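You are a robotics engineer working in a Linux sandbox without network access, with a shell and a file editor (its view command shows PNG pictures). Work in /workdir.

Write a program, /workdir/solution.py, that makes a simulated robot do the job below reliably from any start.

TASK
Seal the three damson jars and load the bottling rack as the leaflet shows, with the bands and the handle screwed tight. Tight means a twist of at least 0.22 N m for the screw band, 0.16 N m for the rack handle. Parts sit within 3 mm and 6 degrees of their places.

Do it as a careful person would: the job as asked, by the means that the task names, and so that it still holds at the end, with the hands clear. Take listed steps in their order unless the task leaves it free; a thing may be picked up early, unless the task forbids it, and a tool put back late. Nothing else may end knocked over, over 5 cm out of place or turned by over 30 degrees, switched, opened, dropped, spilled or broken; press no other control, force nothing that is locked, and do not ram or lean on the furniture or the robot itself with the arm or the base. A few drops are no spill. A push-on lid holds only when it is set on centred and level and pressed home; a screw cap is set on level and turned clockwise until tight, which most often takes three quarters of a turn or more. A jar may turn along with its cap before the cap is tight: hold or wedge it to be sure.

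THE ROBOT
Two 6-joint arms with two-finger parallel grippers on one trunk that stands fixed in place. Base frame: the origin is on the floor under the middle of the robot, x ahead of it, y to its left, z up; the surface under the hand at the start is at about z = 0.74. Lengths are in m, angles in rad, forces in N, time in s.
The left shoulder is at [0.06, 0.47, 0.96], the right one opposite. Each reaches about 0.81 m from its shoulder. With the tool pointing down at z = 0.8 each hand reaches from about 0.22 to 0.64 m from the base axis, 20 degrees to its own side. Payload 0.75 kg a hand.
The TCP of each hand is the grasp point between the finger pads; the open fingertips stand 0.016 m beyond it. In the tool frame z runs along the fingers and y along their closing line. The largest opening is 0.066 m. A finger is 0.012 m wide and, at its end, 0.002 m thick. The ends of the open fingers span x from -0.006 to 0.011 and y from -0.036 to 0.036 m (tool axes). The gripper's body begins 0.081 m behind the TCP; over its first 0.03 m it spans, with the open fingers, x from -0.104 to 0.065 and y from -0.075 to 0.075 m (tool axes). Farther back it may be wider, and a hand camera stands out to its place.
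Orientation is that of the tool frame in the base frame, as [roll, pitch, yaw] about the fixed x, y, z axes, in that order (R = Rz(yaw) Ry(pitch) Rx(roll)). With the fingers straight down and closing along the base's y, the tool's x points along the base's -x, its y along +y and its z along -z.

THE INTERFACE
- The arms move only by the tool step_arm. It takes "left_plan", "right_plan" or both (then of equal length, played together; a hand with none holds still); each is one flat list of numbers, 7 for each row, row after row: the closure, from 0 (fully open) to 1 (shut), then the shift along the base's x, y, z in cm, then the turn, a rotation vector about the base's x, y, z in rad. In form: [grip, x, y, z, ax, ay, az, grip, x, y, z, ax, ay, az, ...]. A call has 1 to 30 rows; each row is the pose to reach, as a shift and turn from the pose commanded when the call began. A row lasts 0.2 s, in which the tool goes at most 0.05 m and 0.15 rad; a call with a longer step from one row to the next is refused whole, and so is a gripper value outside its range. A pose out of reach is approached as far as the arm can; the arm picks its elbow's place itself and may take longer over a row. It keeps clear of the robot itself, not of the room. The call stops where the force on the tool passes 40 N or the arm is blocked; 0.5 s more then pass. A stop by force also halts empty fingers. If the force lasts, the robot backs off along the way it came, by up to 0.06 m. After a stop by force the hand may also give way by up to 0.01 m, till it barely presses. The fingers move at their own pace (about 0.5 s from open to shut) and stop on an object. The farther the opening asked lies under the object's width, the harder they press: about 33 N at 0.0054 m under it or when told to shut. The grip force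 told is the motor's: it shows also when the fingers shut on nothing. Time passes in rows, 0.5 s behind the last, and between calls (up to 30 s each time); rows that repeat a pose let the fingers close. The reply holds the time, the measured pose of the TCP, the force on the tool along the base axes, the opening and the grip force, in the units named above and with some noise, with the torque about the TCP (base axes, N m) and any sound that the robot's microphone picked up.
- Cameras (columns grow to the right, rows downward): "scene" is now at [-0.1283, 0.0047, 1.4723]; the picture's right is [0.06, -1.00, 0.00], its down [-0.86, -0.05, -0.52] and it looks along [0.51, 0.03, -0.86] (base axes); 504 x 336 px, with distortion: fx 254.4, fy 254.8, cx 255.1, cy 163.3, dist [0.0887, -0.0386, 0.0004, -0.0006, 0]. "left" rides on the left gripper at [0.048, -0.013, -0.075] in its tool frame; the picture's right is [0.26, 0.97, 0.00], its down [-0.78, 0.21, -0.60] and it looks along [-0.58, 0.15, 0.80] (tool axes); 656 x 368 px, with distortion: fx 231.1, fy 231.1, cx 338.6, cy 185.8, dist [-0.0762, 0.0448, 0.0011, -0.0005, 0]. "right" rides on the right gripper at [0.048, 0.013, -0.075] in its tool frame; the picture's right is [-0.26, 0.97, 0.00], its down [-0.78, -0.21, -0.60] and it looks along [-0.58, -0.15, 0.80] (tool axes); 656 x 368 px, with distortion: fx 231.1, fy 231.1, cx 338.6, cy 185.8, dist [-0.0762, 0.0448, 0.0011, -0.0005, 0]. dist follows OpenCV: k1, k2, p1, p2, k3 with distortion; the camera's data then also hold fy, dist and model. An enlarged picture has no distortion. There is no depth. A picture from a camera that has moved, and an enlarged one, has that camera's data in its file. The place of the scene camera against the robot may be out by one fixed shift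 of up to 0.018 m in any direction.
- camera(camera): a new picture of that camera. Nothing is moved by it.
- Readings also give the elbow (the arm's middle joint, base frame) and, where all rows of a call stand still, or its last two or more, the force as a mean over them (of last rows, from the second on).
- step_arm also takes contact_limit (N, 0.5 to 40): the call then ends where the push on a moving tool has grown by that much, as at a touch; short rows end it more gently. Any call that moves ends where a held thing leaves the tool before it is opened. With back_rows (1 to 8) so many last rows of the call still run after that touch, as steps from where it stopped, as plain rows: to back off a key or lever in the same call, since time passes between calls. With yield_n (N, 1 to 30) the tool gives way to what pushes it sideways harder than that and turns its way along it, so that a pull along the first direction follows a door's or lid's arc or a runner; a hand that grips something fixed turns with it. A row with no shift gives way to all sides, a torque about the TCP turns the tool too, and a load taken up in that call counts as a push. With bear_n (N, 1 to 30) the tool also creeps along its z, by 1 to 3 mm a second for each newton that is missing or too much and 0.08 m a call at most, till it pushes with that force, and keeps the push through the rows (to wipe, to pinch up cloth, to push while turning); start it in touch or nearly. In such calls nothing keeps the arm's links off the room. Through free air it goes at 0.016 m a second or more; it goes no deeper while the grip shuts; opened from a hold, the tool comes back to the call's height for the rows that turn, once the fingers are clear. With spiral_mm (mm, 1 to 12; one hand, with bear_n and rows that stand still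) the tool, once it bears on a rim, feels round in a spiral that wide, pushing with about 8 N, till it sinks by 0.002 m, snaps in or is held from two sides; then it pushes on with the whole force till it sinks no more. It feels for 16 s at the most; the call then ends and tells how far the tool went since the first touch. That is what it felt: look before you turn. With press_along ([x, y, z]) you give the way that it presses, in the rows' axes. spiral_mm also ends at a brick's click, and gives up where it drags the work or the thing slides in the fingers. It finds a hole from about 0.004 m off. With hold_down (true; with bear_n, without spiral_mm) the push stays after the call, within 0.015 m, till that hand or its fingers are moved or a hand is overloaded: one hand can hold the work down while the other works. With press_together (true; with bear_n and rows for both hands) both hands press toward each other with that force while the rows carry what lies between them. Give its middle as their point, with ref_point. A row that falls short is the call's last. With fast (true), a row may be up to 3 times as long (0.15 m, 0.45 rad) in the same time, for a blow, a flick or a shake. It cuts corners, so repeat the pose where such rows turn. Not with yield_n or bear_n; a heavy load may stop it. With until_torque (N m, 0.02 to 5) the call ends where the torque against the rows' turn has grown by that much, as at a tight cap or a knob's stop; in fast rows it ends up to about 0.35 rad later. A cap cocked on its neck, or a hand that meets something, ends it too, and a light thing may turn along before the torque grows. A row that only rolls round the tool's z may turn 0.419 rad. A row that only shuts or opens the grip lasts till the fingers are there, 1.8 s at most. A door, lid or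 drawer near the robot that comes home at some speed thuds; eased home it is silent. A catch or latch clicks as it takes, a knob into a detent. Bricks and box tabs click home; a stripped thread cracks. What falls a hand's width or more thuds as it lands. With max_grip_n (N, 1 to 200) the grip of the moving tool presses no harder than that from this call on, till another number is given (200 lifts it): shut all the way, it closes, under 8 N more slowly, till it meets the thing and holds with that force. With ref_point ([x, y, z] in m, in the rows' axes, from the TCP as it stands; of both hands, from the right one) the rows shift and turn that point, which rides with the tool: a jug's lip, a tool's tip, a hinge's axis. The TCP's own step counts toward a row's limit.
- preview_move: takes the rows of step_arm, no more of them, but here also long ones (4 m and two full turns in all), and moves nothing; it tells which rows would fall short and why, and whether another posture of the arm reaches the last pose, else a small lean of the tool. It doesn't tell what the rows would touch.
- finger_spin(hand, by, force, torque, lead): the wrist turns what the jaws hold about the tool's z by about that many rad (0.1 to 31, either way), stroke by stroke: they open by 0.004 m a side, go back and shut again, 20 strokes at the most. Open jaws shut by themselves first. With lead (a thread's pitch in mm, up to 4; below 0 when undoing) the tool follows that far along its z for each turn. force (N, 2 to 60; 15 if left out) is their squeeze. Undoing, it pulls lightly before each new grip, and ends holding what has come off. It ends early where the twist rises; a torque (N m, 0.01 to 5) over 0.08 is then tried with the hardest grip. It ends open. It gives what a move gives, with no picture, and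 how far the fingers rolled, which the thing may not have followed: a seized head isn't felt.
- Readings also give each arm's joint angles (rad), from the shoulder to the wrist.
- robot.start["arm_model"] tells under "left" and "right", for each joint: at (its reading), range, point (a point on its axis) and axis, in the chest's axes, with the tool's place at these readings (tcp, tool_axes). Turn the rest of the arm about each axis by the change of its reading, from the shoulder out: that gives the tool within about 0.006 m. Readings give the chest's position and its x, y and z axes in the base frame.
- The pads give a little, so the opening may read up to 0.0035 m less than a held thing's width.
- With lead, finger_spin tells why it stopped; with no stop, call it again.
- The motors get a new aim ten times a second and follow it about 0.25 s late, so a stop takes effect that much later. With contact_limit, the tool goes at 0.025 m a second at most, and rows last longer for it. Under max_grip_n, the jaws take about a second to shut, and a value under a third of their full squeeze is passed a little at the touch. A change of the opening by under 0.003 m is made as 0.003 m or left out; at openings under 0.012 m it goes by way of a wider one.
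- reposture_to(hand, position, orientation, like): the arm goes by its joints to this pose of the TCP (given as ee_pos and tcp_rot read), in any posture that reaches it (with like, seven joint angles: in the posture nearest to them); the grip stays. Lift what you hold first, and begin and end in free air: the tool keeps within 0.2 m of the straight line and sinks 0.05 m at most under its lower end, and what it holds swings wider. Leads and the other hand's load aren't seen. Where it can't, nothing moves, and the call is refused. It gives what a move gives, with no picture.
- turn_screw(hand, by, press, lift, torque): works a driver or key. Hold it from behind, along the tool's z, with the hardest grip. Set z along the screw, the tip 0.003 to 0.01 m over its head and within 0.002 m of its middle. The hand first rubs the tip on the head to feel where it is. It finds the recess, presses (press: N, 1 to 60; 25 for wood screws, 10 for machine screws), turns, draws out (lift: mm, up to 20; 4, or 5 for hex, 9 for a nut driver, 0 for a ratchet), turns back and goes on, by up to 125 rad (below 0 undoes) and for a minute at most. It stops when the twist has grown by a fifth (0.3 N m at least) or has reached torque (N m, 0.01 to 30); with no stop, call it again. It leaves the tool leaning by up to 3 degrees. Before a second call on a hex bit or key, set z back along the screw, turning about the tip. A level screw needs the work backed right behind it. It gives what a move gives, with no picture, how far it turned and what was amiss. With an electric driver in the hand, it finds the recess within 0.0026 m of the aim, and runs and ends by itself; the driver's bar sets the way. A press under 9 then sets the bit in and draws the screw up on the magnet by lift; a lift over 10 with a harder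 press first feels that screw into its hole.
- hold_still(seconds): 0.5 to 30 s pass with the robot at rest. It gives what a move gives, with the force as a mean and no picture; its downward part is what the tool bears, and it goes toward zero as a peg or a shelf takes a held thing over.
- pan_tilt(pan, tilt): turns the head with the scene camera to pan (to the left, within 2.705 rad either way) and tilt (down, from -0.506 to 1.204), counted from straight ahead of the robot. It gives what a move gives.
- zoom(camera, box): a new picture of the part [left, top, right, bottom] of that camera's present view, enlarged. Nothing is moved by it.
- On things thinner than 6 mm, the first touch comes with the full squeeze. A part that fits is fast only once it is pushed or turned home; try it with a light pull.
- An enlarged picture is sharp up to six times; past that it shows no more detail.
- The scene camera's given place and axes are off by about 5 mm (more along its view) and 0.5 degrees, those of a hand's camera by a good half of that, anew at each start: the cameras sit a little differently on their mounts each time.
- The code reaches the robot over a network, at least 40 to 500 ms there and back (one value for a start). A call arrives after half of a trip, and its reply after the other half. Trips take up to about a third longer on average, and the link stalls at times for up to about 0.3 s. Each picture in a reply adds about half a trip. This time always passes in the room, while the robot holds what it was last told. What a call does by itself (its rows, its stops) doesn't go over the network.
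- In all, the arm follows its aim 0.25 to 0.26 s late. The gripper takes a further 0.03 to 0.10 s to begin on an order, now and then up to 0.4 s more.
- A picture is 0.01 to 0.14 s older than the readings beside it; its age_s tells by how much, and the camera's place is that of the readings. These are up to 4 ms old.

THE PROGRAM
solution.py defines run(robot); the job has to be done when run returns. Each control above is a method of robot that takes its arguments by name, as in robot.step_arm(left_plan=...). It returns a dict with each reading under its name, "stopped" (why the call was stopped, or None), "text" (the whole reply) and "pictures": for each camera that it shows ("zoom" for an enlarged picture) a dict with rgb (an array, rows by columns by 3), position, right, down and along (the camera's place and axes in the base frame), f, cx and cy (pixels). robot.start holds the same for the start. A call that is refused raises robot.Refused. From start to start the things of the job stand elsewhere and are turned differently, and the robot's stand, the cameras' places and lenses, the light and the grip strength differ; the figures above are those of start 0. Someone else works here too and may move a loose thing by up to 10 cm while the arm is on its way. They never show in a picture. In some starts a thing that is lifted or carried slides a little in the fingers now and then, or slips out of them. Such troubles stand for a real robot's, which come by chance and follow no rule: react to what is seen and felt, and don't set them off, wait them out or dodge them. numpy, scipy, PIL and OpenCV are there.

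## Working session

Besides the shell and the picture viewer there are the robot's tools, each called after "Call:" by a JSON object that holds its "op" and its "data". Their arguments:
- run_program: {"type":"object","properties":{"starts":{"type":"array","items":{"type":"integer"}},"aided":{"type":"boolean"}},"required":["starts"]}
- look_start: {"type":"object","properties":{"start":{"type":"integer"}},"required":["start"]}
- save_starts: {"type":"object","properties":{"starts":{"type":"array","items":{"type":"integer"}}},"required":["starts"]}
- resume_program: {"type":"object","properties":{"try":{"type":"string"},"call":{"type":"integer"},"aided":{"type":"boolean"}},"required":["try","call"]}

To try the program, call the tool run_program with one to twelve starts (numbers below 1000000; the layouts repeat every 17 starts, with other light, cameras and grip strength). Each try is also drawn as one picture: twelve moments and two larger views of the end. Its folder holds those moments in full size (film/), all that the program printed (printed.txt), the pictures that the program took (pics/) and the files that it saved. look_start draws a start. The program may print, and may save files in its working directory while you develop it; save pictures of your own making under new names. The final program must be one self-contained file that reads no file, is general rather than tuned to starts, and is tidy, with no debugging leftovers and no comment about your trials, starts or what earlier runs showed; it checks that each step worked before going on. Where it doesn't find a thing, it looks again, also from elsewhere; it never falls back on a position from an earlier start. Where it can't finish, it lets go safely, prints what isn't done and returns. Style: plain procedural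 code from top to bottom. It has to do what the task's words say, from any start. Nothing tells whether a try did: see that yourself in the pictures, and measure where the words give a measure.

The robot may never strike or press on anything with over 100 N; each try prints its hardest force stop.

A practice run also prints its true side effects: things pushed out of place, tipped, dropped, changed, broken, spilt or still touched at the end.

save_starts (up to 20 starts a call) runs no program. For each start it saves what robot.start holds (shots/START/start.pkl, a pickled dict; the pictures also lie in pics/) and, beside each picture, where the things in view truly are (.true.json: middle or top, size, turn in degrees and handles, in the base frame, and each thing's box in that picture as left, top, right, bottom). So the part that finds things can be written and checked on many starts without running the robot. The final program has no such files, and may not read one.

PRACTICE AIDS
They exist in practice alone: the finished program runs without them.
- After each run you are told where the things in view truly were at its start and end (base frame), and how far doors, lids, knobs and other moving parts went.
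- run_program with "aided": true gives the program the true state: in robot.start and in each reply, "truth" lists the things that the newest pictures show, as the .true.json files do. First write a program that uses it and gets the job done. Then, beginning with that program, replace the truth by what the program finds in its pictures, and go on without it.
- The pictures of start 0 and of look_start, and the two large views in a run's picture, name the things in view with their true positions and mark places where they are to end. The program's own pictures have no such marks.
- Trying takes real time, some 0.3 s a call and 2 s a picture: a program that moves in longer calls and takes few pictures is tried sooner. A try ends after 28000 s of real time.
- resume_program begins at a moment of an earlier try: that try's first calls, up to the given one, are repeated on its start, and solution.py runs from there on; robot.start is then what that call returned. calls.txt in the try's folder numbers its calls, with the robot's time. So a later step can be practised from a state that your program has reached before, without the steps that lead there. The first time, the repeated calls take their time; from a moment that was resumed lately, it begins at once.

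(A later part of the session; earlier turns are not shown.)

```bash
cd /workdir && cat src/j_steps.py
```

```text
# ---------------------------------------------------------------- putting parts in their places

# How far (m) a part may be off its seat's middle and still go in.
PLAY = {"jar": 0.002, "lid": 0.001, "band": 0.0012, "handle": 0.0006, "thermometer": 0.0015}
# How far (m) it is aimed towards the shoulder, from where the way down is widest.
INWARD = {"lid": 0.0005, "band": 0.00075}
# Where it is tried, one after the other, in units of that play.
TRIES = [np.zeros(3)] * 2 + [r * heading(a) for r, n in ((1.1, 4), (2.0, 8)) for a in np.arange(n) * 2 * np.pi / n]
JIGGLES = [np.zeros(3)] + [0.0025 * heading(a) for a in np.arange(7) * 4 * np.pi / 7]


def foot_of(place):
    """Points round a place in the rack, whose picture shows enough of the rack to locate it."""
    p, R = WORLD["rack"]["pose"]
    return p + R @ PLACES[place] + lattice([-40, 40], [-40, 40], [0, 26])


def see_seat(view, kind, place):
    """Locate the rack and then, more exactly, the part that one of this kind goes on; tells whether it is found."""
    base, by_rack = base_of(kind, place), see_rack(view)
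    if base is WORLD["rack"]:
        return by_rack
    if by_rack:
        return refit(view, base, 0.003, [0.0015, 0.0015, 0.0006] + [0.004] * 3, 0.0007) or kind in FLAT
    return refit(view, base, 0.008, [0.004, 0.004, 0.001] + [0.004] * 3, 0.0007)


def look_over(hand, place, tool, rises, close=False):
    """Hold the part over its seat, by one of the rises, and see both; gives the tool pose that seats it."""
    part = ARM[hand]["held"]
    kind, base = part["kind"], base_of(part["kind"], place)
    rim, foot = seat_of(kind, place)[0] + DEPTH[kind] * UP, foot_of(place)
    for look in ((rises, base, rim, 0.018 if close else 0.05), (rises + 0.04, WORLD["rack"], foot.mean(0), 0.1)):
        look_from(hand, tool, *look)
        view = check_grip(hand, np.vstack([foot, rim + lattice([-35, 35], [-35, 35], 0)]))
        if see_seat(view, kind, place):
            break
    else:
        raise RuntimeError(f"the {base['kind']} is not where it was")
    if close:
        rim = seat_of(kind, place)[0] + DEPTH[kind] * UP
        ends = np.array([rim, part["pose"][0]])[:, None] + lattice([-18, 18], [-18, 18], [-14, 10])
        view = hand_view(hand, ends.reshape(-1, 3))
        refit(view, base, 0.0, [0.001, 0.001, 0.0002, 0.0005, 0.0005, 0.002], 0.0005)
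        see_foot(view)
    tool = tool_for(hand, seat_of(kind, place), tool, [part] + stack(place))
    if tool is None:
        raise RuntimeError(f"the {kind} cannot be put in as it lies in the fingers")
    return tool


def lower(hand, tool, seat):
    """Lower the held part into its seat; tells whether it has got down.

    It passes the rim by the shoulder alone, whose scatter does not take it off its way. A band that is over the lid may
    still catch on the ring, and is jiggled past it.
    """
    arm, kind = ARM[hand], ARM[hand]["held"]["kind"]
    foot, rim, slack = arm["held"]["grip"][0], DEPTH[kind], [PLAY[kind] / 3, PLAY[kind] / 3, 0.002, 0.02]
    tool = shifted(tool, INWARD.get(kind, 0.0) * unit((SHOULDER[hand] - tool[0]) * [1, 1, 0]))
    travel(hand, reachable(hand, shifted(tool, (rim + 0.009) * UP)))
    way = jacobian(hand, arm["q"], foot)[:3, 1]
    settle(hand, shifted(tool, rim * UP + 0.005 * way / way[2]), foot, slack, 24, way / way[2])
    passed = rim - (0.005 if kind == "band" else 0.002)
    over, stalls = height_over(hand, seat) - passed, 0
    while over > 0 and stalls < 2:
        depth = min(over + 0.002, 0.0045 if stalls else 0.009)
        drive(hand, [arm["q"] - np.eye(6)[1] * share * depth / way[2] for share in (0.4, 0.7, 1)], free=False)
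        before, over = over, height_over(hand, seat) - passed
        stalls += before - over < 0.7 * depth
    for offset in [] if over > 0 else JIGGLES if kind == "band" else JIGGLES[:1]:
        glide(hand, shifted(tool, offset - 0.002 * UP), 0.004, free=False)
        if height_over(hand, seat) < (0.012 if kind == "jar" else 0.003):
            return True
    return False


def in_place(part, place):
    """Whether a part is level and down in its seat, where the seat itself centres it; beside it, it is farther off."""
    off, beside = part["pose"][0] - seat_of(part["kind"], place)[0], 0.012 if part["kind"] in LONG else 0.007
    return norm(off[:2]) < beside and off[2] < 0.0035 and angle(part["pose"][1][:, 2], UP) < 0.09


def hold_over_lip(hand, tool, place):
    """A ring is let go just over its jar's lip, since the finger inside it cannot follow it down."""
    lip = base_of("ring", place)["pose"][0][2] + HEIGHT["jar"]
    tool = shifted(tool, (lip + 0.0007 - TABLE - headroom(carried(tool, tool_spheres(hand)))) * UP)
    glide(hand, shifted(tool, 0.006 * UP))
    settle(hand, tool, ARM[hand]["held"]["grip"][0], [0.0003, 0.0003, 0.0015, 0.02], 12)


def sits(hand, part, place):
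    """Look whether a part that was let go sits level and centred in its place."""
    kind = part["kind"]
    part["pose"] = seat = seat_of(kind, place)
    top = seat[0] + HEIGHT[kind] * UP
    if in_sight(hand, ARM[hand]["q"], kind, seat, top) < 0.75:
        look_from(hand, tool_pose(hand), (0.0, 0.025), part, top)
    view = hand_view(hand, np.vstack([surroundings(kind, seat, 0.015), foot_of(place)]))
    see_rack(view)
    part["pose"], sway = seat_of(kind, place), 0.005 if kind == "jar" else 0.08
    if not refit(view, part, 0.003 if kind == "jar" else 0.007, [0.003] * 3 + [sway] * 3, 0.001, 0.3 * (kind in FLAT)):
        raise RuntimeError(f"the {kind} is not seen in its place")
    return in_place(part, place)


def centre_ring(ring, place):
    """Push a ring that hangs on its jar's lip to the middle, between the jaws, so that it drops; gives the hand."""
    jar, off = base_of("ring", place), unit((ring["pose"][0] - seat_of("ring", place)[0]) * [1, 1, 0])
    choices, spheres = [], hand_spheres(MAX_OPENING)
    for hand, grip, spin in itertools.product(SIDE, grips("jar"), spins(jar["pose"])):
        grip = dict(grip, pose=shifted(grip["pose"], -0.009 * grip["pose"][1][:, 2]))
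        tool = tool_at(jar["pose"], grip, spin)
        cost = stance_cost(hand, tool, spheres, [ring] + stack(place)) + abs(grip["lean"]) - 8 * abs(tool[1][:, 1] @ off)
        choices.append((cost, hand, grip, tool))
    cost, hand, grip, tool = min(choices, key=lambda choice: choice[0])
    if cost == np.inf:
        raise RuntimeError("the ring cannot be centred")
    park(OTHER[hand])
    set_jaws(hand, MAX_OPENING)
    travel(hand, reachable(hand, shifted(tool, 0.035 * way_out(tool))))
    before = jar["pose"][0]
    see_rack(hand_view(hand, foot_of(place)))
    if close_in(hand, shifted(tool, jar["pose"][0] - before), grip["pad"]) < 5:
        set_jaws(hand, 0.05, 10)
    let_go(hand, MAX_OPENING)
    return hand


def accept(hand, part, place):
    """Note a part as done if it sits in its place, or can be made to."""
    for attempt in range(5 if part["kind"] == "ring" else 1):
        if sits(centre_ring(part, place) if attempt else hand, part, place):
            part.update(place=place, done=True)
            return True
    return False


def put_in(hand, place):
    """Put the held part in its place, let go and check it."""
    part = ARM[hand]["held"]
    kind = part["kind"]
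    tool = stance(hand, seat_of(kind, place), part["hold"], [part] + stack(place), DEPTH[kind] + 0.015)
    if BASE[kind] == "rack":
        tool = look_over(hand, place, tool, np.array([0.11, 0.13]) - SEAT[kind])
    for offset in TRIES:
        rises = DEPTH[kind] + np.array([0.01, 0.02] if kind in LONG else [0.018, 0.035, 0.055])
        tool = look_over(hand, place, tool, rises, kind in LONG)
        if kind == "ring":
            hold_over_lip(hand, tool, place)
            break
        if lower(hand, shifted(tool, PLAY[kind] * offset), seat_of(kind, place)):
            if kind == "jar" or check_grip(hand, needed=False) and in_place(part, place):
                break
        glide(hand, shifted(tool, (DEPTH[kind] + 0.008) * UP), 0.004, free=False)
    else:
        raise RuntimeError(f"the {kind} does not go into its place")
    let_go(hand, part["hold"]["opening"])
    if not accept(hand, part, place):
        raise RuntimeError(f"the {kind} does not sit right")


def shows(view, kind, place):
    """Whether the head's view has this kind's colour, if it has one, in a place; a lid shows by hiding its ring."""
    if kind == "lid":
        return not shows(view, "ring", place)
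    others = [other for other in others_than(*stack(place)) if other[0] == kind]
    inside = silhouette(view, [(kind, seat_of(kind, place))]) & ~view["mask"] & ~silhouette(view, others)
    return kind not in colours(view) or colours(view)[kind][inside].sum() > 0.12 * inside.sum()


def adopt(view, kind):
    """Have a close look at the places that are thought to be empty, but may hold a missing part of this kind."""
    for place in open_places(kind):
        if missing(kind) and shows(view, kind, place):
            part = {"kind": kind, "pose": seat_of(kind, place)}
            WORLD["parts"].append(part)
            top = part["pose"][0] + HEIGHT[kind] * UP
            choices = [(hand, q) for hand in SIDE for q in viewpoints(hand, top, 0.17, 0.115)]
            hand, q = min(choices, key=lambda choice: posture_cost(choice[1]))
            park(OTHER[hand])
            travel(hand, q)
            try:
                accept(hand, part, place)
            except RuntimeError:
                forget(part)
                back_off()


# ---------------------------------------------------------------- screwing tight

# The twist (N m) to stop at, the least that will do, and over how many steps its mean is taken. The readings are noisy
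# and hold the wrist's friction, hence the margins over the twists that are asked for.
TIGHT = {"band": (0.42, 0.42, 1), "handle": (0.34, 0.25, 3)}
RUNNING_GRIP = {"band": 200, "handle": 14}  # N
BAND_THREAD = 10.8  # rad: more than a band turns before it meets the lid
WRENCH_STEP = {"band": 0.04, "handle": 0.02}


def press(force):
    return np.r_[-force * UP, 0, 0, 0]


def twist(reply, hand, axis):
    """The torque that the part puts up against a clockwise turn."""
    return float(np.dot(reply[hand + "_wrist_torque"], axis))


def strokes(part):
    """For each hand and grip that can turn a seated part, the tool poses of its longest stroke; the best first."""
    kind, skip, pose = part["kind"], stack(part["place"]), (part["pose"][0], EYE)
    for bend, least in ((STEADY_BEND, 7), (0.0, 4)):
        found = [(hand, grip, best_stroke(hand, pose, grip, skip, bend)) for hand in SIDE for grip in grips(kind)
                 if 0 <= grip["lean"] < 0.8 and grip["cost"] < 1]
        found = [stroke for stroke in found if len(stroke[2]) >= least]
        if found:
            return sorted(found, key=lambda one: -len(one[2]) * (1 - one[1]["lean"]) * 0.6 ** mishaps(kind, *one[:2]))
    raise RuntimeError(f"the {kind} cannot be turned")


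def run_down(part, most):
    """Turn a part on by one stroke, of most rad at the most; gives how far, and whether the twist has risen."""
    hand, grip, tools = strokes(part)[0]
    tool = grasp(hand, part, grip, tools[0], RUNNING_GRIP[part["kind"]])
    centre, turned, risen = part["pose"][0], 0.0, False
    for steps in np.array_split(np.arange(1, len(tools)), (len(tools) + 2) // 4):
        level = shifted(tool, (tool_pose(hand)[0] - tool[0]) * UP)
        path = [joints_for(hand, moved(level, centre, np.r_[0, 0, 0, -step * STROKE_STEP * UP])) for step in steps]
        if turned > most or risen or any(q is None for q in path):
            break
        risen = twist(drive(hand, path, press(4), free=False), hand, UP) > 0.12 + 0.3 * grip["lean"]
        turned = steps[-1] * STROKE_STEP
    let_go(hand, grip["opening"])
    WORLD["mishaps"].pop()
    return turned, risen


def wrenched(part, tool, side, step, wedged=True):
    """The tool's pose and the part's axis after so many steps of tightening.

    A jar would turn along with its band, so it is tilted towards one of the jaws (side) till it wedges in its cup.
    """
    pivot = np.r_[part["pose"][0][:2], TABLE + 0.015]
    tilt = np.radians(min(10.5 + 0.3 * step, 15)) if wedged and part["kind"] == "band" else 0.0
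    hinge = side * unit(cross(UP, rz(-0.3) @ tool[1][:, 1]))
    pose = moved(tool, pivot, np.r_[0, 0, 0, -step * WRENCH_STEP[part["kind"]] * UP])
    return moved(pose, pivot, np.r_[0.03 * np.sin(min(tilt, 0.12)) * UP, tilt * hinge]), turn(tilt * hinge) @ UP


def wrench_stance(part):
    """The hand, grip, tool pose and side with most room for tightening; a jar is best tilted towards the rack's middle."""
    inward, skip, choices = (WORLD["rack"]["pose"][0] - part["pose"][0]) * [1, 1, 0], stack(part["place"]), []
    for hand, grip, tools in strokes(part)[:4]:
        spheres = hand_spheres(grip["width"])
        for tool, side in itertools.product(tools[1:-1], (1, -1)):
            costs = [stance_cost(hand, wrenched(part, tool, side, step)[0], spheres, skip, rise=0.005) for step in (0, 8, 16, 24)]
            toward = side * rz(-0.3) @ tool[1][:, 1] @ inward / norm(CUPS[0])
            cost = np.minimum(costs, [np.inf, 24, 12, 6]).mean()
            choices.append((cost + 2 * grip["lean"] - toward + mishaps(part["kind"], hand, grip), hand, grip, tool, side))
    cost, *best = min(choices, key=lambda choice: choice[0])
    if cost == np.inf:
        raise RuntimeError(f"the {part['kind']} cannot be tightened")
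    return best


def tighten(part):
    """Turn a part on in small steps till its twist is reached; gives the hand if it was, or else None."""
    hand, grip, tool, side = wrench_stance(part)
    (enough, least, count), twists, most = TIGHT[part["kind"]], [], 0.0
    tool = grasp(hand, part, grip, tool, 200)
    for step in range(36):
        pose, axis = wrenched(part, tool, side, step)
        q = joints_for(hand, pose)
        if most > enough or q is None or gap(arm_spheres(hand, q, tool_spheres(hand)), stack(part["place"])) < 0:
            break
        twists.append(twist(glide(hand, pose, 0.004, push=press(8), free=False), hand, axis))
        most = max(most, sum(twists[1:][-count:]) / count)
    q = joints_for(hand, wrenched(part, tool, side, max(0, len(twists) - 2), False)[0])
    glide(hand, tool if q is None else tool_pose(hand, q), 0.004, free=False)
    let_go(hand, grip["opening"])
    WORLD["mishaps"].pop()
    return hand if most > least else None


def screw(part):
    """Screw a band or the handle down and tight, and see that it is level and has gone down its thread."""
    kind, place = part["kind"], part["place"]
    left = BAND_THREAD if kind == "band" else 40.0
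    for _ in range(16):
        turned, risen = run_down(part, left)
        left -= turned
        if risen or left < 0.2:
            hand, left = tighten(part), max(left, 2.5)
            if hand and not sits(hand, part, place):
                raise RuntimeError(f"the {kind} sits askew")
            if hand and (kind == "handle" or part["pose"][0][2] < seat_of(kind, place)[0][2] - 0.002):
                part["tight"] = True
                return
    raise RuntimeError(f"the {kind} does not get tight")
```

```bash
cd /workdir && cat src/k_main.py
```

```text
# ---------------------------------------------------------------- the job

MOST_FAILURES = 10


def empty_hands():
    """Put down what the hands hold; where a grip leaves no room for that, the part is let go just over the table."""
    for hand, arm in ARM.items():
        part = arm["held"]
        if part:
            poses = [(shifted(pose, z * UP), 1e3 * z) for pose in resting_poses(part) for z in (0.0, 0.012, 0.024)]
            put_down(hand, min(poses, key=lambda pair: best_stance(hand, pair[0], part["hold"], [part])[0] + pair[1])[0])


def slack(kind):
    """The parts of this kind that are in their places but still have to be screwed tight."""
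    return [part for part in WORLD["parts"] if part["kind"] == kind in TIGHT and part.get("done") and not part.get("tight")]


def make_move(kind):
    """Bring a part of this kind, or one that is in its way, one move further."""
    part, (hand, number), goal = next_move(kind)
    take(hand, part, grips(part["kind"])[number])
    if not draw_in(hand):
        lift(hand)
        (put_in if isinstance(goal, int) else put_down)(hand, goal)
    WORLD["mishaps"].pop()


def take_stock(kind, wary):
    """Empty the hands and see where everything is, parts of this kind in the rack included."""
    back_off()
    empty_hands()
    if "head error" not in WORLD:
        get_bearings()
    adopt(survey(wary), kind)
    search_table(wary)


def load(kind):
    """Put all parts of a kind in their places; after a failure, look at everything anew and go on."""
    failures, in_doubt = 0, missing(kind)
    for _ in range(50):
        if not slack(kind) and not open_places(kind):
            return
        try:
            if in_doubt:
                take_stock(kind, "table" in WORLD)
                in_doubt = False
            elif slack(kind):
                screw(slack(kind)[0])
            else:
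                make_move(kind)
        except Exception as trouble:
            failures, in_doubt = failures + 1, True
            if failures > MOST_FAILURES:
                raise
            print(f"Trying again: {trouble}.")
    raise RuntimeError(f"the {kind} does not get to its place")


def finish_safely():
    """Put down what is still held and take the hands out of the way."""
    for _ in range(4):
        try:
            back_off()
            empty_hands()
            for hand in SIDE:
                park(hand)
            return
        except Exception as trouble:
            print(f"While clearing up: {trouble}.")


def run(robot):
    to_do = list(STEPS)
    try:
        start_arms(robot)
        order("pan_tilt", pan=0.08, tilt=0.9)
        while to_do:
            load(to_do[0])
            to_do.pop(0)
    except Exception as trouble:
        print(f"Giving up: {trouble}. Not done: {', '.join(to_do)}.")
    finish_safely()
```

```bash
cd /workdir && cat tmp/dl.sh && sh tmp/dl.sh 199 960 1075 2>/dev/null | cut -c1-220 | head -90
```

```text
# dl.sh RUN from to [exclude regex]
awk -F'[][]' -v a=$2 -v b=$3 '$2>=a && $2<=b' $(ls -d runs/*start$1 | tail -1)/debug.txt | grep -v "twist\|snap${4:+\\|$4}" | sed 's/  */ /g' | cut -c1-170
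[965] RAN 330 False
[965] STROKE right 0 330
[969] fit v142 handle good 0.87 n 182 motion [-0.4 -0.1 -1.4 0.3 -2.7 0.1] at [344.7 -77.8 829.8]
[971] fit v143 handle good 0.92 n 243 motion [ 0.3 0.2 0.1 -0.6 1.5 0.3] at [345. -77.6 829.9]
[974] gripped handle [345, -78, 830] tilt 0 err [0.3, -0.6, 0.9] t0 width 0.0325 force 12.6 off [-0.3 -0. 0.5] moved [0.5 0.3 0.7]
[988] RAN 330 False
[988] STROKE right 0 330
[992] fit v144 handle good 0.82 n 184 motion [-0.4 -0.2 -1.3 1.8 -0.2 0. ] at [344.7 -77.9 828.6]
[994] fit v145 handle good 0.94 n 251 motion [ 0.3 -0.1 0. -1.3 -0.5 0.2] at [345. -78. 828.7]
[999] gripped handle [345, -78, 829] tilt 0 err [1.3, -0.9, 0.7] t0 width 0.0328 force 12.1 off [ 0.3 0. -0.3] moved [-0.3 0.4 0.1]
[1011] RAN 270 True
[1011] STROKE right 0 330
[1011] WRENCH right 0 toward 0.01
[1014] fit v146 handle good 0.85 n 198 motion [ 9.6 -10.7 -0.3 5.8 -9.2 0. ] at [354.7 -88.7 828.4]
[1016] fit v147 handle good 0.89 n 249 motion [-0.3 -0. 0. -5.1 1.6 -0.2] at [354.3 -88.7 828.4]
[1019] gripped handle [354, -89, 828] tilt 0 err [0.6, 0.3, 0.4] t0 width 0.0336 force 21.3 off [-0.5 -0.1 0.4] moved [ 0.1 -0. 0.1]
[1043] TIGHT right
[1044] fit v148 rack good 0.43 n 253 motion [ 10.2 -12. 0.6 -2.8 -0.3 -13. ] at [354.9 -88.9 757.7]
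[1044] fit v148 handle good 0.23 n 165 motion [ 0.3 -6.3 3.4 -6.9 2.9 0. ] at [344.9 -83.3 835.3]
[1044] TRACE RuntimeError ['load:2384', 'screw:2326', 'sits:2135']
[1044] PRINT Trying again: the handle is not seen in its place.
[1045] SURVEY True
[1062] fit v149 rack good 0.58 n 262 motion [ 7.2 -11.8 1.1 -0.9 -0.7 -16.5] at [351.8 -88.8 758.2]
[1062] fit v149 thermometer good 0.60 n 102 motion [-2.6 -1.5 -0. 4.6 5. 1.5] at [277.8 134. 752.7]
[1062] surveyed, missing {}
[1062] searched, missing {}
[1062] STROKE right 0 330
[1066] fit v150 handle good 0.87 n 172 motion [ 2.7 -0.9 -2.7 -2.1 4.4 -0.2] at [354.6 -89.7 828.6]
[1068] fit v151 handle good 0.91 n 246 motion [ 0.4 0.3 -0.1 -0.2 1.6 0.2] at [355. -89.5 828.5]
[1072] gripped handle [355, -89, 828] tilt 0 err [0.3, -0.5, 0.5] t0 width 0.0325 force 12.3 off [0.7 1.2 0.4] moved [ 0.1 -0.1 0.1]
```

```bash
cd /workdir && cat src/i_hands.py
```

```text
# ---------------------------------------------------------------- taking and setting down

SQUEEZE = {"ring": 12, "lid": 25}
LEAST_FIT = {"jar": 0.33, "ring": 0.45, "lid": 0.45, "band": 0.45, "held band": 0.63, "handle": 0.55, "thermometer": 0.42,
             "rack": 0.55}


def covers_of(part):
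    """All parts but this one, where they now are."""
    return [(other["kind"], compose(tool_pose(other["hand"]), other["grip"]) if other.get("hand") else other["pose"])
            for other in WORLD["parts"] if other is not part]


def best_of(fits):
    return max(fits, key=lambda fit: fit["good"])


def refit(view, part, search, spread, reach=0.001, sway=0.0):
    """Find a part again near where it is thought to be; tells whether it is there.

    With sway (rad), it is also tried leaning by that much. A jar shows many rims, and its fit may settle on the wrong ones.
    """
    kind, pose, covers = part["kind"], part["pose"], covers_of(part)
    fit = align([view], [(kind, pose)], spread, search, covers, reach)
    if kind == "jar" and search > 0.003 and fit["good"] < 0.5:
        starts = [shifted(pose, d) for d in lattice(0, 0, [-2, 2, 4])]
        fit = best_of([fit] + [align([view], [(kind, start)], spread, search, covers) for start in starts])
        starts = [shifted(fit["pose"], d) for d in lattice(*3 * [[-2.5, 0, 2.5]])]
        fit = best_of(align([view], [(kind, start)], [0.002] * 6, 0.0, covers) for start in starts)
    if sway and fit["good"] < 0.8:
        leaning = polish([view], kind, pose, search, sway, covers)
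        fit = leaning if leaning["good"] > fit["good"] + 0.1 and leaning["count"] > 0.6 * fit["count"] else fit
    if fit["good"] < LEAST_FIT[kind] or fit["count"] < 40:
        return False
    part["pose"] = plumbed(kind, fit["pose"])
    return True


def see_rack(view):
    """Find the rack again, and with it all that it holds; tells whether it is seen."""
    rack = WORLD["rack"]
    before, rack["pose"] = rack["pose"], levelled(rack["pose"])
    if refit(view, rack, 0.012, [0.004, 0.004, 0.0015, 0.004, 0.004, 0.02], 0.0007):
        move_rack(rack["pose"])
        return True
    rack["pose"] = before
    return False


def in_sight(hand, q, kind, pose, near, reach=0.05):
    """The share of a part's edges within reach of a point that a hand's camera would see at readings q."""
    arm = ARM[hand]
    view = dict(arm["lens"], pose=camera_pose(hand, q), tool=tool_pose(hand, q))
    mask_fingers(view, arm["width"])
    held = [(arm["held"]["kind"], compose(view["tool"], arm["held"]["grip"]))] if arm["held"] else []
    covers = [other for other in others_than() if other[1] is not pose]
    every, (P, pixels, _) = seen_edges(view, kind, pose)[0], seen_edges(view, kind, pose, held + covers)
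    seen = P[in_view(view, pixels, 12)]
    return (np.linalg.norm(seen - near, axis=1) < reach).sum() / ((np.linalg.norm(every - near, axis=1) < reach).sum() + 1)


def look_from(hand, tool, rises, part, near, reach=0.05):
    """Take the tool over a pose, by one of the rises, to where its camera has the best view of a part near a point."""
    spheres, choices, steps = tool_spheres(hand), [], np.linspace(-1.2e3, 1.2e3, 7) * reach
    for offset in lattice(steps, steps, 1e3 * np.array(rises)):
        q = joints_for(hand, shifted(tool, offset), 0.02)
        room = gap(arm_spheres(hand, q, spheres), (), 0.016) if q is not None and norm(offset[:2]) < 1.3 * reach else 0
        if room > 0.008:
            steep = unit(camera_pose(hand, q)[0] - near)[2]
            choices.append((in_sight(hand, q, part["kind"], part["pose"], near, reach) + 0.5 * min(steep, 0.85)
                            - 0.1 * norm(offset) / reach - 0.05 * posture_cost(q) + 15 * room, q))
    if not choices:
        raise RuntimeError(f"the {hand} arm cannot get over the {part['kind']}")
    travel(hand, max(choices, key=lambda choice: choice[0])[1])


def stance(hand, pose, grip, skip, rise=0.02):
    tool = best_stance(hand, pose, grip, skip, rise)[1]
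    if tool is None:
        raise RuntimeError(f"the {hand} hand has no room there")
    return tool


def facing(pose, grip, tool):
    """The tool pose for this grip on a part that is turned most nearly like tool."""
    R = pose[1].T @ tool[1] @ grip["pose"][1]
    return tool_at(pose, grip, np.arctan2(R[1, 0] - R[0, 1], R[0, 0] + R[1, 1]))


def holds(hand, grip):
    """Whether the jaws have stopped at the width of this grip."""
    return max(0.0015, grip["width"] - 0.005) < ARM[hand]["width"] < grip["width"] + 0.003


def close_in(hand, tool, pad):
    """Bring the open jaws straight in from close by; gives how far off they end, in units of what is to be expected."""
    settle(hand, shifted(tool, 0.02 * way_out(tool)), pad, [0.0015, 0.0015, 0.003, 0.03], 3)
    glide(hand, shifted(tool, 0.002 * UP), 0.005, free=False)
    return settle(hand, tool, pad, [0.0015, 0.0015, 0.001, 0.03], 5)


def reach_round(hand, part, grip, tool):
    """Look at a part from close by and bring the open jaws round it, the tool being turned about like tool."""
    kind = part["kind"]
    sway = 0.06 if kind in TILTS or part["pose"][1][2, 2] < 0.998 else 0.01
    spread = [0.01, 0.01, 0.004 if part.get("done") else 0.002, sway, sway, sway]
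    park(OTHER[hand])
    set_jaws(hand, grip["opening"])
    for tolerance in (4, 8):
        for distance, search in ((0.06, 0.02), (0.022, 0.004)):
            q = joints_for(hand, shifted(tool, distance * way_out(tool)))
            travel(hand, reachable(hand, shifted(tool, 0.035 * way_out(tool))) if q is None else q)
            if not refit(hand_view(hand, surroundings(kind, part["pose"], search + 0.003)), part, search, spread):
                forget(part)
                raise RuntimeError(f"the {kind} is not where it was")
            tool = facing(part["pose"], grip, tool)
        if close_in(hand, tool, grip["pad"]) < tolerance:
            return
        glide(hand, shifted(tool, 0.03 * way_out(tool)), 0.007, free=False)
    raise RuntimeError(f"the fingers do not get round the {kind}")


def grasp(hand, part, grip, tool, force):
    """Shut the jaws on a part; gives the tool's pose just before they shut. The grip counts as a mishap till all is well."""
    WORLD["mishaps"].append((part["kind"], hand, grip["number"]))
    reach_round(hand, part, grip, tool)
    tool = tool_pose(hand)
    set_jaws(hand, 0, force)
    if not holds(hand, grip):
        raise RuntimeError(f"the jaws have missed the {part['kind']}")
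    return tool


def lift(hand):
    """Raise the held part straight up till it is free of what it was in or round."""
    arm = ARM[hand]
    kind, pose = arm["held"]["kind"], compose(tool_pose(hand), arm["held"]["grip"])
    points = np.vstack([carried(other[1], part_spheres(other[0])) for other in others_than()])[:, :3]
    near = points[np.linalg.norm((points - middle(kind, pose))[:, :2], axis=1) < RADIUS[kind] + 0.005]
    height = max(0.04, near[:, 2].max(initial=0) - TABLE - headroom(carried(pose, part_spheres(kind))) + 0.015)
    drive(hand, [raised(hand, arm["q"], z) for z in np.r_[0.003, 0.008, np.arange(0.015, height, 0.012), height]])


def take(hand, part, grip):
    """Grip a part; the jaws have centred it between them."""
    arm, kind = ARM[hand], part["kind"]
    tool = grasp(hand, part, grip, stance(hand, part["pose"], grip, [part]), SQUEEZE.get(kind, 200))
    p, R = compose(invert(tool), part["pose"])
    centre = p + R[:, 2] * ((grip["pad"] - p) @ R[:, 2])
    square = swing(R[:, 2], R[:, 2] * [1, 0, 1])
    part["grip"] = centre * [1, 0, 1] + grip["pose"][0] * [0, 1, 0] + square @ (p - centre), square @ R
    part["hold"], part["hand"], arm["held"], arm["weight"] = grip, hand, part, WEIGHT[kind]


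def see_foot(view):
    """Learn from a close picture of a long part's foot how it has swung between the fingers."""
    part = ARM[view["hand"]]["held"]
    kind, pose, covers = part["kind"], compose(view["tool"], part["grip"]), covers_of(part)
    pad = view["tool"][0] + view["tool"][1] @ part["hold"]["pad"]
    fit = refine(lambda motion: [(view, None) + seen_edges(view, kind, moved(pose, pad, motion), covers)],
                 pad, [0.0001] * 3 + [0.01] * 3, np.zeros(6), 0.0008)
    part["grip"] = compose(invert(view["tool"]), moved(pose, pad, fit["motion"]))


def see_held(view):
    """Learn how the held part has slid, and swung about the jaws' closing line; tells whether it is seen."""
    part, (p, R) = ARM[view["hand"]]["held"], view["tool"]
    kind, pose, covers = part["kind"].replace("band", "held band"), compose(view["tool"], part["grip"]), covers_of(part)
    if kind == "jar":
        best = align([view], [(kind, pose)], [0.001] * 3 + [0.02] * 3, 0.0, covers)
    else:
        best = {"good": -1.0}
        for swung in (0.0, 0.15, -0.15, 0.3, -0.3, 0.45, -0.45):
            trial = moved(pose, p + R @ part["hold"]["pad"], np.r_[0, 0, 0, swung * R[:, 1]])
            fit = align([view], [(kind, trial)], [0.003] * 3 + [0.06] * 3, 0.007, covers, 0.002)
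            best = fit if fit["good"] > best["good"] + 0.07 else best
            if best["good"] > max(0.65, LEAST_FIT[kind] + 0.07):
                break
    seen = best["good"] > LEAST_FIT[kind] and best["count"] >= 40
    part["pose"] = best["pose"] if seen else pose
    part["grip"] = compose(invert(view["tool"]), part["pose"])
    return seen


def check_grip(hand, points=(), needed=True):
    """See how the part lies in the fingers, in a picture that also shows the points; gives that picture."""
    part = ARM[hand]["held"]
    view = hand_view(hand, np.vstack([surroundings(part["kind"], compose(tool_pose(hand), part["grip"]), 0.01), *points]))
    if not holds(hand, part["hold"]):
        raise RuntimeError(f"the {part['kind']} has slipped")
    if not see_held(view) and needed and part["kind"] != "jar":
        raise RuntimeError(f"the {part['kind']} is not in the fingers as it was")
    return view


def tool_for(hand, pose, like, skip):
    """The tool pose, turned about like this one if it can be, that brings the held part to a pose; or None."""
    part = ARM[hand]["held"]
    grip = dict(part["hold"], pose=part["grip"])
    tool = facing(pose, grip, like)
    if joints_for(hand, tool, 0.01) is not None and angle(tool[1][:, 2], like[1][:, 2]) < 0.15:
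        return tool
    return best_stance(hand, pose, grip, skip)[1]


def height_over(hand, pose):
    return compose(tool_pose(hand), ARM[hand]["held"]["grip"])[0][2] - pose[0][2]


def let_go(hand, opening):
    """Stop pressing, open the jaws and draw them away."""
    arm, tool = ARM[hand], tool_pose(hand)
    if arm["held"]:
        arm["held"].update(pose=compose(tool, arm["held"]["grip"]), hand=None)
    arm["held"], arm["weight"] = None, 0.0
    drive(hand, [arm["q"]], free=False)
    set_jaws(hand, opening)
    glide(hand, shifted(tool, 0.035 * way_out(tool)), 0.007)


def way_down(hand, tool):
    """How far the tool can sink till the held part meets the table or the gripper's body comes close to it."""
    part, body = ARM[hand]["held"], hand_spheres(MAX_OPENING)
    return min(headroom(carried(compose(tool, part["grip"]), part_spheres(part["kind"]))),
               headroom(carried(tool, body[body[:, 3] > 0])) - 0.003)


def release(hand):
    """Lower the held part the last bit on to the table, let go and see how it has come to rest."""
    part, tool = ARM[hand]["held"], tool_pose(hand)
    glide(hand, shifted(tool, -(way_down(hand, tool) + 0.001) * UP), 0.002, free=False)
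    let_go(hand, part["hold"]["opening"])
    view = hand_view(hand, surroundings(part["kind"], part["pose"], 0.02))
    if not refit(view, part, 0.006, [0.005] * 3 + [0.08] * 3) and not inspect(part):
        forget(part)
        raise RuntimeError(f"the {part['kind']} has not stayed where it was put")


def put_down(hand, pose):
    """Lay the held part on the table."""
    part = ARM[hand]["held"]
    tool = stance(hand, pose, part["hold"], [part])
    travel(hand, raised(hand, reachable(hand, tool), 0.05))
    check_grip(hand, needed=False)
    tool = tool_for(hand, pose, tool, [part]) or tool
    glide(hand, shifted(tool, (0.008 - way_down(hand, tool)) * UP))
    release(hand)


def draw_in(hand):
    """Draw a part that is too heavy to lift at this reach towards the shoulder and leave it there; tells whether it did."""
    arm, tool, spheres, ways = ARM[hand], tool_pose(hand), tool_spheres(hand), []

    def load(q):
        return max(EASY_LOAD, shoulder_load(hand, q, arm["weight"]))

    if load(arm["q"]) < HARD_LOAD:
        return False
    room = min(0.008, gap(arm_spheres(hand, arm["q"], spheres)) - 0.0005)
    for veer in (0.0, 0.3, -0.3, 0.6, -0.6, 0.9, -0.9):
        way, inward = [arm["q"]], rz(veer) @ unit((SHOULDER[hand] - tool[0]) * [1, 1, 0])
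        while load(way[-1]) > EASY_LOAD and len(way) < 60:
            q = joints_for(hand, shifted(tool, 0.002 * len(way) * inward + 0.004 * UP))
            if q is None or gap(arm_spheres(hand, q, spheres)) < room:
                break
            way.append(q)
        ways.append(way)
    way = min(ways, key=lambda way: load(way[-1]))
    if len(way) < 10:
        return False
    drive(hand, way[1:], free=False)
    release(hand)
    return True


def back_off():
    """After something went wrong: get the hands clear, keeping hold of what is still in them."""
    for hand, arm in ARM.items():
        if arm["held"] and not holds(hand, arm["held"]["hold"]):
            forget(arm["held"])
            arm["held"], arm["weight"] = None, 0.0
        if not arm["held"] and arm["closure"] == 1:
            set_jaws(hand, arm["width"] + 0.012)
        if arm["lost"]:
            recover_command(hand)
        height = tool_pose(hand)[0][2] - TABLE
        if arm["held"] and height < 0.26:
            lift(hand)
        elif height < 0.2:
            drive(hand, [raised(hand, arm["q"], z) for z in (0.01, 0.025, 0.045)])
```

```bash
cd /workdir && cat tmp/s6.py; cat tmp/s7.py; grep -n "twist" dev/dbg.py; awk -F'[][]' '$2>=995 && $2<=1045' runs/042_start199/debug.txt | grep twist | sed 's/  */ /g' | cut -c1-150 | head -40
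```

```text
import glob,re,sys
for run in sorted(glob.glob(f'runs/{sys.argv[1]}_start*')):
    seq=None;out=[]
    for l in open(run+'/debug.txt'):
        if 'WRENCH' in l: seq=[]; lean=l.split()[3]
        elif 'gripped' in l and seq is not None: kind=l.split()[2]
        elif 'twist' in l and seq is not None: seq.append(float(l.split()[2]))
        elif 'TIGHT' in l and seq is not None:
            out.append(f"  {kind[0]}{lean} {l.split()[2][0]} n{len(seq)}: "+' '.join('%d'%round(100*x) for x in seq[:2])+' .. '+' '.join('%d'%round(100*x) for x in seq[2:][-7:])); seq=None
    print(run[5:]); print('\n'.join(out))
import re,sys
run,a,b=sys.argv[1],int(sys.argv[2]),int(sys.argv[3]); cur=''
for l in open(f'runs/{run}/debug.txt'):
    m=re.match(r'\[(\d+)\] +(.*)',l)
    if not m or not a<=int(m[1])<=b: continue
    t=re.sub(' +',' ',m[2]).replace('[ ','[')
    f=re.match(r'fit (v\d+) (\w+|held band) good (\S+) n \d+ motion \[(.*?)\] at \[(.*)\]',t)
    if f:
        if 'over' in cur: print(cur); cur=''
        cur+=f"{f[1]} {f[2][:2]} {f[3]} "+(f"@{f[5]} " if f[2]=='rack' else '')
    elif t.startswith('over'): cur+=('over ' if 'over' not in cur else '')+t[5:]
    elif t.startswith(('PRINT','SITS','PLAN','gripped')): print(cur) if cur else 0; cur=''; print(m[1],t[:130])
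print(cur)
123:wrap("twist", None, lambda r, reply, hand, axis: say("  twist %.2f" % r, "roll lag %.0f" % ((ARM[hand]["aim"] - ARM[hand]["q"])[5] * 1e3), "z %.1f" % (tool_pose(hand)[0][2] * 1e3), "w", ARM[hand]["width"], *[truth_of(k, tool_pose(hand)[0] - dz * UP) for k, dz in (("band", 0), ("jar", .05), ("handle", .05), ("rack", .11))]))
[1000] twist 0.05 roll lag 1 z 887.0 w 0.0328 handle:[341, -79, 828] y53 t0 rack:[341, -79, 757] y-92 t0
[1001] twist 0.10 roll lag 5 z 886.8 w 0.0328 handle:[341, -79, 828] y23 t0 rack:[341, -79, 757] y-92 t0
[1002] twist 0.12 roll lag 7 z 885.7 w 0.0336 handle:[341, -79, 828] y6 t0 rack:[341, -79, 757] y-92 t0
[1003] twist 0.11 roll lag 14 z 883.6 w 0.0336 handle:[341, -79, 828] y5 t0 rack:[341, -79, 757] y-92 t0
[1004] twist 0.07 roll lag 6 z 881.9 w 0.033 handle:[342, -78, 828] y5 t0 rack:[342, -78, 757] y-92 t0
[1005] twist 0.06 roll lag 5 z 879.6 w 0.0328 handle:[342, -78, 828] y5 t0 rack:[342, -78, 757] y-92 t0
[1006] twist 0.04 roll lag 5 z 878.1 w 0.0316 handle:[342, -78, 828] y-1 t0 rack:[342, -78, 757] y-92 t0
[1007] twist 0.04 roll lag 5 z 877.0 w 0.0294 handle:[343, -78, 828] y-2 t0 rack:[343, -78, 757] y-92 t0
[1008] twist 0.14 roll lag 16 z 876.7 w 0.0255 jar:[328, -30, 790] y-58 t0 handle:[351, -91, 828] y-8 t0 rack:[351, -91, 757] y-99 t0
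[1020] twist 0.00 roll lag 1 z 887.4 w 0.0336 handle:[351, -91, 828] y-8 t0 rack:[351, -91, 757] y-99 t0
[1021] twist 0.21 roll lag 14 z 887.3 w 0.0336 handle:[351, -91, 828] y-9 t0 rack:[351, -91, 757] y-99 t0
[1022] twist 0.16 roll lag 11 z 887.2 w 0.0336 handle:[351, -91, 828] y-9 t0 rack:[351, -91, 757] y-99 t0
[1023] twist 0.09 roll lag 11 z 887.1 w 0.0336 handle:[351, -91, 828] y-9 t0 rack:[351, -91, 757] y-99 t0
[1024] twist 0.06 roll lag 5 z 886.9 w 0.0333 handle:[351, -91, 828] y-9 t0 rack:[351, -91, 757] y-99 t0
[1025] twist 0.12 roll lag 0 z 886.9 w 0.0333 handle:[351, -91, 828] y-9 t0 rack:[351, -91, 757] y-99 t0
[1026] twist 0.15 roll lag 12 z 886.9 w 0.0333 handle:[351, -91, 828] y-9 t0 rack:[351, -91, 757] y-99 t0
[1027] twist 0.02 roll lag 7 z 886.9 w 0.0333 handle:[351, -91, 828] y-9 t0 rack:[351, -91, 757] y-99 t0
[1028] twist 0.07 roll lag 7 z 887.0 w 0.0333 handle:[351, -91, 828] y-9 t0 rack:[351, -91, 757] y-99 t0
[1029] twist 0.03 roll lag -3 z 886.9 w 0.033 handle:[351, -91, 828] y-9 t0 rack:[351, -91, 757] y-99 t0
[1030] twist -0.10 roll lag 3 z 886.8 w 0.0328 handle:[351, -91, 828] y-8 t0 rack:[351, -91, 757] y-99 t0
[1031] twist -0.04 roll lag 0 z 886.7 w 0.0328 handle:[351, -91, 828] y-8 t0 rack:[351, -91, 757] y-99 t0
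[1032] twist -0.06 roll lag -0 z 886.6 w 0.0325 handle:[351, -91, 828] y-9 t0 rack:[351, -91, 757] y-99 t0
[1033] twist 0.06 roll lag 8 z 886.7 w 0.0325 handle:[351, -91, 828] y-9 t0 rack:[351, -91, 757] y-99 t0
[1034] twist 0.18 roll lag 16 z 886.6 w 0.0325 handle:[351, -91, 828] y-9 t0 rack:[351, -91, 757] y-99 t0
[1035] twist 0.23 roll lag 22 z 886.6 w 0.0325 handle:[351, -91, 828] y-9 t0 rack:[351, -91, 757] y-99 t0
[1036] twist 0.27 roll lag 26 z 886.6 w 0.0325 handle:[351, -91, 828] y-9 t0 rack:[351, -91, 757] y-99 t0
[1037] twist 0.36 roll lag 24 z 886.6 w 0.0325 handle:[351, -91, 828] y-9 t0 rack:[351, -91, 757] y-99 t0
[1038] twist 0.38 roll lag 27 z 886.6 w 0.0325 handle:[351, -91, 828] y-9 t0 rack:[351, -91, 757] y-99 t0
[1039] twist 0.44 roll lag 33 z 886.4 w 0.0328 handle:[351, -91, 828] y-9 t0 rack:[351, -91, 757] y-99 t0
```

```bash
cd /workdir && cat src/d_motion.py
```

```text
# ---------------------------------------------------------------- moving the arms

WORLD = {"parts": [], "boxes": {}, "mishaps": [], "strictness": 1.0}
# The joints are springs with friction: N m per rad, and the sag and half dead band in rad (per m of gravity lever).
STIFFNESS = np.array([43.0, 265.0, 227.0, 10.6, 37.1, 10.4])
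SAG = np.array([0.0, 0.076, 0.04, 0.45, 0.45, 0.0])
DEAD_BAND = np.array([0.002, 0.008, 0.0065, 0.003, 0.0045, 0.003])
BAND_PER_SAG = np.array([0.0, 0.53, 0.4, 0.0, 0.0, 0.0])
SHOULDER_LAG = 0.075  # further behind its command than this, the shoulder has no torque left to lift the arm
EASY_LOAD, HARD_LOAD = 0.032, 0.035  # the shoulder's sag at which it lifts with ease, and at which it may not lift at all
JOINT_SCATTER = np.array([0.0013, 0.0018, 0.0027, 0.0025, 0.0025, 0.0022])
FAR_OFF = np.array([0.025] * 3 + [0.12] * 3)  # m and rad by which a free tool never misses its goal
NO_PUSH = np.zeros(6)


def read_pose(reply, hand):
    return np.array(reply[hand + "_ee_pos"]), Rotation.from_euler("xyz", reply[hand + "_tcp_rot"]).as_matrix()


def take_readings(reply):
    """Note the jaws' openings and the joint angles; these come in coarse steps, so the tool's pose refines them."""
    for hand, arm in ARM.items():
        if hand + "_ee_pos" in reply:
            rough, weights = np.delete(reply[hand + "_joint angles"], 2), np.array([6, 6, 6, 0.6, 0.6, 0.6])
            (p, R), (p0, R0) = read_pose(reply, hand), forward(hand, rough)
            J, miss = weights[:, None] * jacobian(hand, rough), weights * np.r_[p - p0, turn_of(R @ R0.T)]
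            arm["q"] = rough + np.linalg.solve(J.T @ J + np.eye(6), J.T @ miss)
            arm["width"] = reply[hand + "_gripper_width"]


def order(name, **arguments):
    try:
        reply = getattr(WORLD["robot"], name)(**arguments)
    except WORLD["robot"].Refused as refusal:
        raise RuntimeError(f"{name} was refused: {refusal}") from None
    take_readings(reply)
    return reply


def jacobian(hand, q, point=(0.0, 0.0, 0.0)):
    """How a point of the tool shifts, and the tool turns, with each joint."""
    p, R, axes, points = chain(hand, q)
    return np.vstack([np.cross(axes, p + R @ point - points).T, axes.T])


def aim_for(hand, q, way, push=NO_PUSH):
    """The command that leaves the readings at q, each joint coming its way (1, -1, 0), while the tool exerts push."""
    arm = ARM[hand]
    sag = SAG * gravity_levers(q) - jacobian(hand, q).T @ (push + np.r_[0, 0, arm["weight"], 0, 0, 0]) / STIFFNESS
    return q - sag - arm["sag"] + way * (DEAD_BAND + BAND_PER_SAG * np.abs(sag) + arm["band"])


def shoulder_load(hand, q, weight):
    """How far (rad) the shoulder sags under the arm and a weight (N) in the hand."""
    return SAG[1] * gravity_levers(q)[1] + weight * norm((forward(hand, q)[0] - SHOULDER[hand])[:2]) / STIFFNESS[1]


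def send(hand, aims, **options):
    """Command joint angles one after the other, a row each; steps too long for a row are divided."""
    arm, poses, last = ARM[hand], [], ARM[hand]["aim"]
    for aim in aims:
        a, b = forward(hand, last), forward(hand, aim)
        n = int(max(norm(b[0] - a[0]) / 0.042, norm(turn_of(b[1] @ a[1].T)) / 0.135)) + 1
        poses += [last + (aim - last) * (i + 1) / n for i in range(n)]
        last = aim
    while poses:
        start, plan = forward(hand, arm["aim"]), []
        for aim in poses[:30]:
            p, R = forward(hand, aim)
            plan += [arm["closure"], *(100 * (p - start[0])), *turn_of(R @ start[1].T)]
        reply = order("step_arm", **{hand + "_plan": [float(x) for x in plan]}, **options)
        arm["aim"], poses = poses[:30][-1], poses[30:]
        trouble = reply["stopped"] or any("out of reach" in key for key in reply)
        if trouble:
            arm["aim"], arm["lost"] = aim_for(hand, arm["q"], 0), True
            raise RuntimeError(f"the {hand} arm was stopped: {reply['stopped'] or 'out of reach'}")
    return reply


def recover_command(hand):
    """After a stop the arm's command is not known; give it an absolute one where it stands."""
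    arm = ARM[hand]
    aim = aim_for(hand, np.clip(arm["q"], JOINT_MIN, JOINT_MAX), 0)
    p, R = forward(hand, aim)
    order("reposture_to", hand=hand, position=p.tolist(), orientation=Rotation.from_matrix(R).as_euler("xyz").tolist(),
          like=np.insert(aim, 2, 0.0).tolist())
    arm["aim"], arm["lost"] = aim, False


def drive(hand, path, push=NO_PUSH, free=True, **options):
    """Lead the readings through the joint angles of path. In free air, the miss teaches the arm's sag and friction."""
    arm = ARM[hand]
    at, way, run, aims = arm["q"].copy(), np.zeros(6), np.zeros(6), []
    for q in path:
        step = np.where(np.abs(q - at) > 0.0005, q - at, 0)
        run = np.where(step * run < 0, 0, run) + step
        way = np.sign(run)
        if not aims:
            aims.append(aim_for(hand, at, 0.8 * way, push))
        spare = SHOULDER_LAG - (at - aim_for(hand, at, -1, push))[1]
        rows = int(max(0.0, -step[1]) / max(0.006, 1.4 * spare)) + 1
        aims += [aim_for(hand, at + step * (i + 1) / rows, way, push) for i in range(rows)]
        at = at + step
    reply = send(hand, aims + [aims[-1], aim_for(hand, at, 0, push)], **options)
    if free and (np.abs(jacobian(hand, at) @ (arm["q"] - at)) > FAR_OFF).any():
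        arm["lost"] = True
        raise RuntimeError(f"the {hand} arm has not got where it was sent")
    if free:
        miss = np.clip(arm["q"] - at, -0.01, 0.01) * (np.abs(run) > 0.004)
        arm["sag"] = np.clip(arm["sag"] + 0.2 * miss, -0.015, 0.015)
        arm["band"] = np.clip(arm["band"] - 0.1 * way * miss, -0.5 * DEAD_BAND, DEAD_BAND)
    return reply


def reachable(hand, pose):
    """Joint angles for a pose; where that is just out of reach, the tool leans a little, its wrist towards the shoulder."""
    hinge = unit(cross(pose[1][:, 2], pose[0] - SHOULDER[hand]))
    for lean in (0.0, 0.012, 0.025, 0.04, 0.06, 0.09):
        q = joints_for(hand, (pose[0], turn(lean * hinge) @ pose[1]), -OVERRUN)
        if q is not None:
            return q
    raise RuntimeError(f"the {hand} arm cannot reach there")


def between(a, b, share):
    """The pose this share of the way from a to b."""
    return a[0] + share * (b[0] - a[0]), turn(share * turn_of(b[1] @ a[1].T)) @ a[1]


def line_to(hand, pose, step):
    """Joint angles along the straight way from the fingers' present pose."""
    start = tool_pose(hand)
    n = int(max(norm(pose[0] - start[0]) / step, norm(turn_of(pose[1] @ start[1].T)) / 0.1)) + 1
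    path = [joints_for(hand, between(start, pose, (i + 1) / n)) for i in range(n - 1)]
    return [q for q in path if q is not None] + [reachable(hand, pose)]


def glide(hand, pose, step=0.012, **options):
    return drive(hand, line_to(hand, pose, step), **options)


def settle(hand, pose, point, slack, tries=6, up=UP):
    """Bring a point of the tool to within slack (m along x, y and up, and rad) of its place in pose.

    Every joint that moves adds its own scatter, so each try moves those that give it the best chance.
    """
    goal, scale = pose[0] + pose[1] @ point, np.diag(1 / np.r_[slack, slack[3], 3 * slack[3]])
    scale[:2, 2] = -up[:2] / slack[:2]
    for attempt in range(tries + 1):
        q, now = ARM[hand]["q"], tool_pose(hand)
        miss = scale @ np.r_[goal - now[0] - now[1] @ point, turn_of(pose[1] @ now[1].T)]
        if norm(miss) < 1 + 0.7 * attempt / tries or attempt == tries:
            return norm(miss)
        J, choices = scale @ jacobian(hand, q, point), []
        for pick in range(1, 64):
            used = np.array([pick >> j & 1 for j in range(6)], bool)
            step = np.zeros(6)
            step[used] = np.linalg.solve(J[:, used].T @ J[:, used] + 100 * np.eye(used.sum()), J[:, used].T @ miss)
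            rest, spread = miss - J @ step, (J * used * JOINT_SCATTER ** 2) @ J.T + 0.3 * np.eye(6)
            choices.append((rest @ np.linalg.solve(spread, rest) + np.linalg.slogdet(spread)[1], step))
        drive(hand, [q + min(choices, key=lambda choice: choice[0])[1]])


def set_jaws(hand, width, force=200):
    """Open the jaws to a width, or with width 0 shut them with no more than this force; gives the opening."""
    ARM[hand]["closure"] = float(np.clip(1 - width / MAX_OPENING, 0, 1))
    send(hand, [ARM[hand]["aim"]] * (3 if width else 5), max_grip_n=force)
    return ARM[hand]["width"]


def start_arms(robot):
    WORLD["robot"] = robot
    for hand in SIDE:
        lens = read_view(robot.start["pictures"][hand])
        mount = compose(invert(read_pose(robot.start, hand)), lens["pose"])
        ARM[hand] = {"lens": lens, "mount": mount, "fingers": invert(mount), "errors": np.zeros(24), "closure": 0.0,
                     "sag": np.zeros(6), "band": np.zeros(6), "weight": 0.0, "lost": True, "held": None}
    take_readings(robot.start)
    for hand in SIDE:
        recover_command(hand)
```

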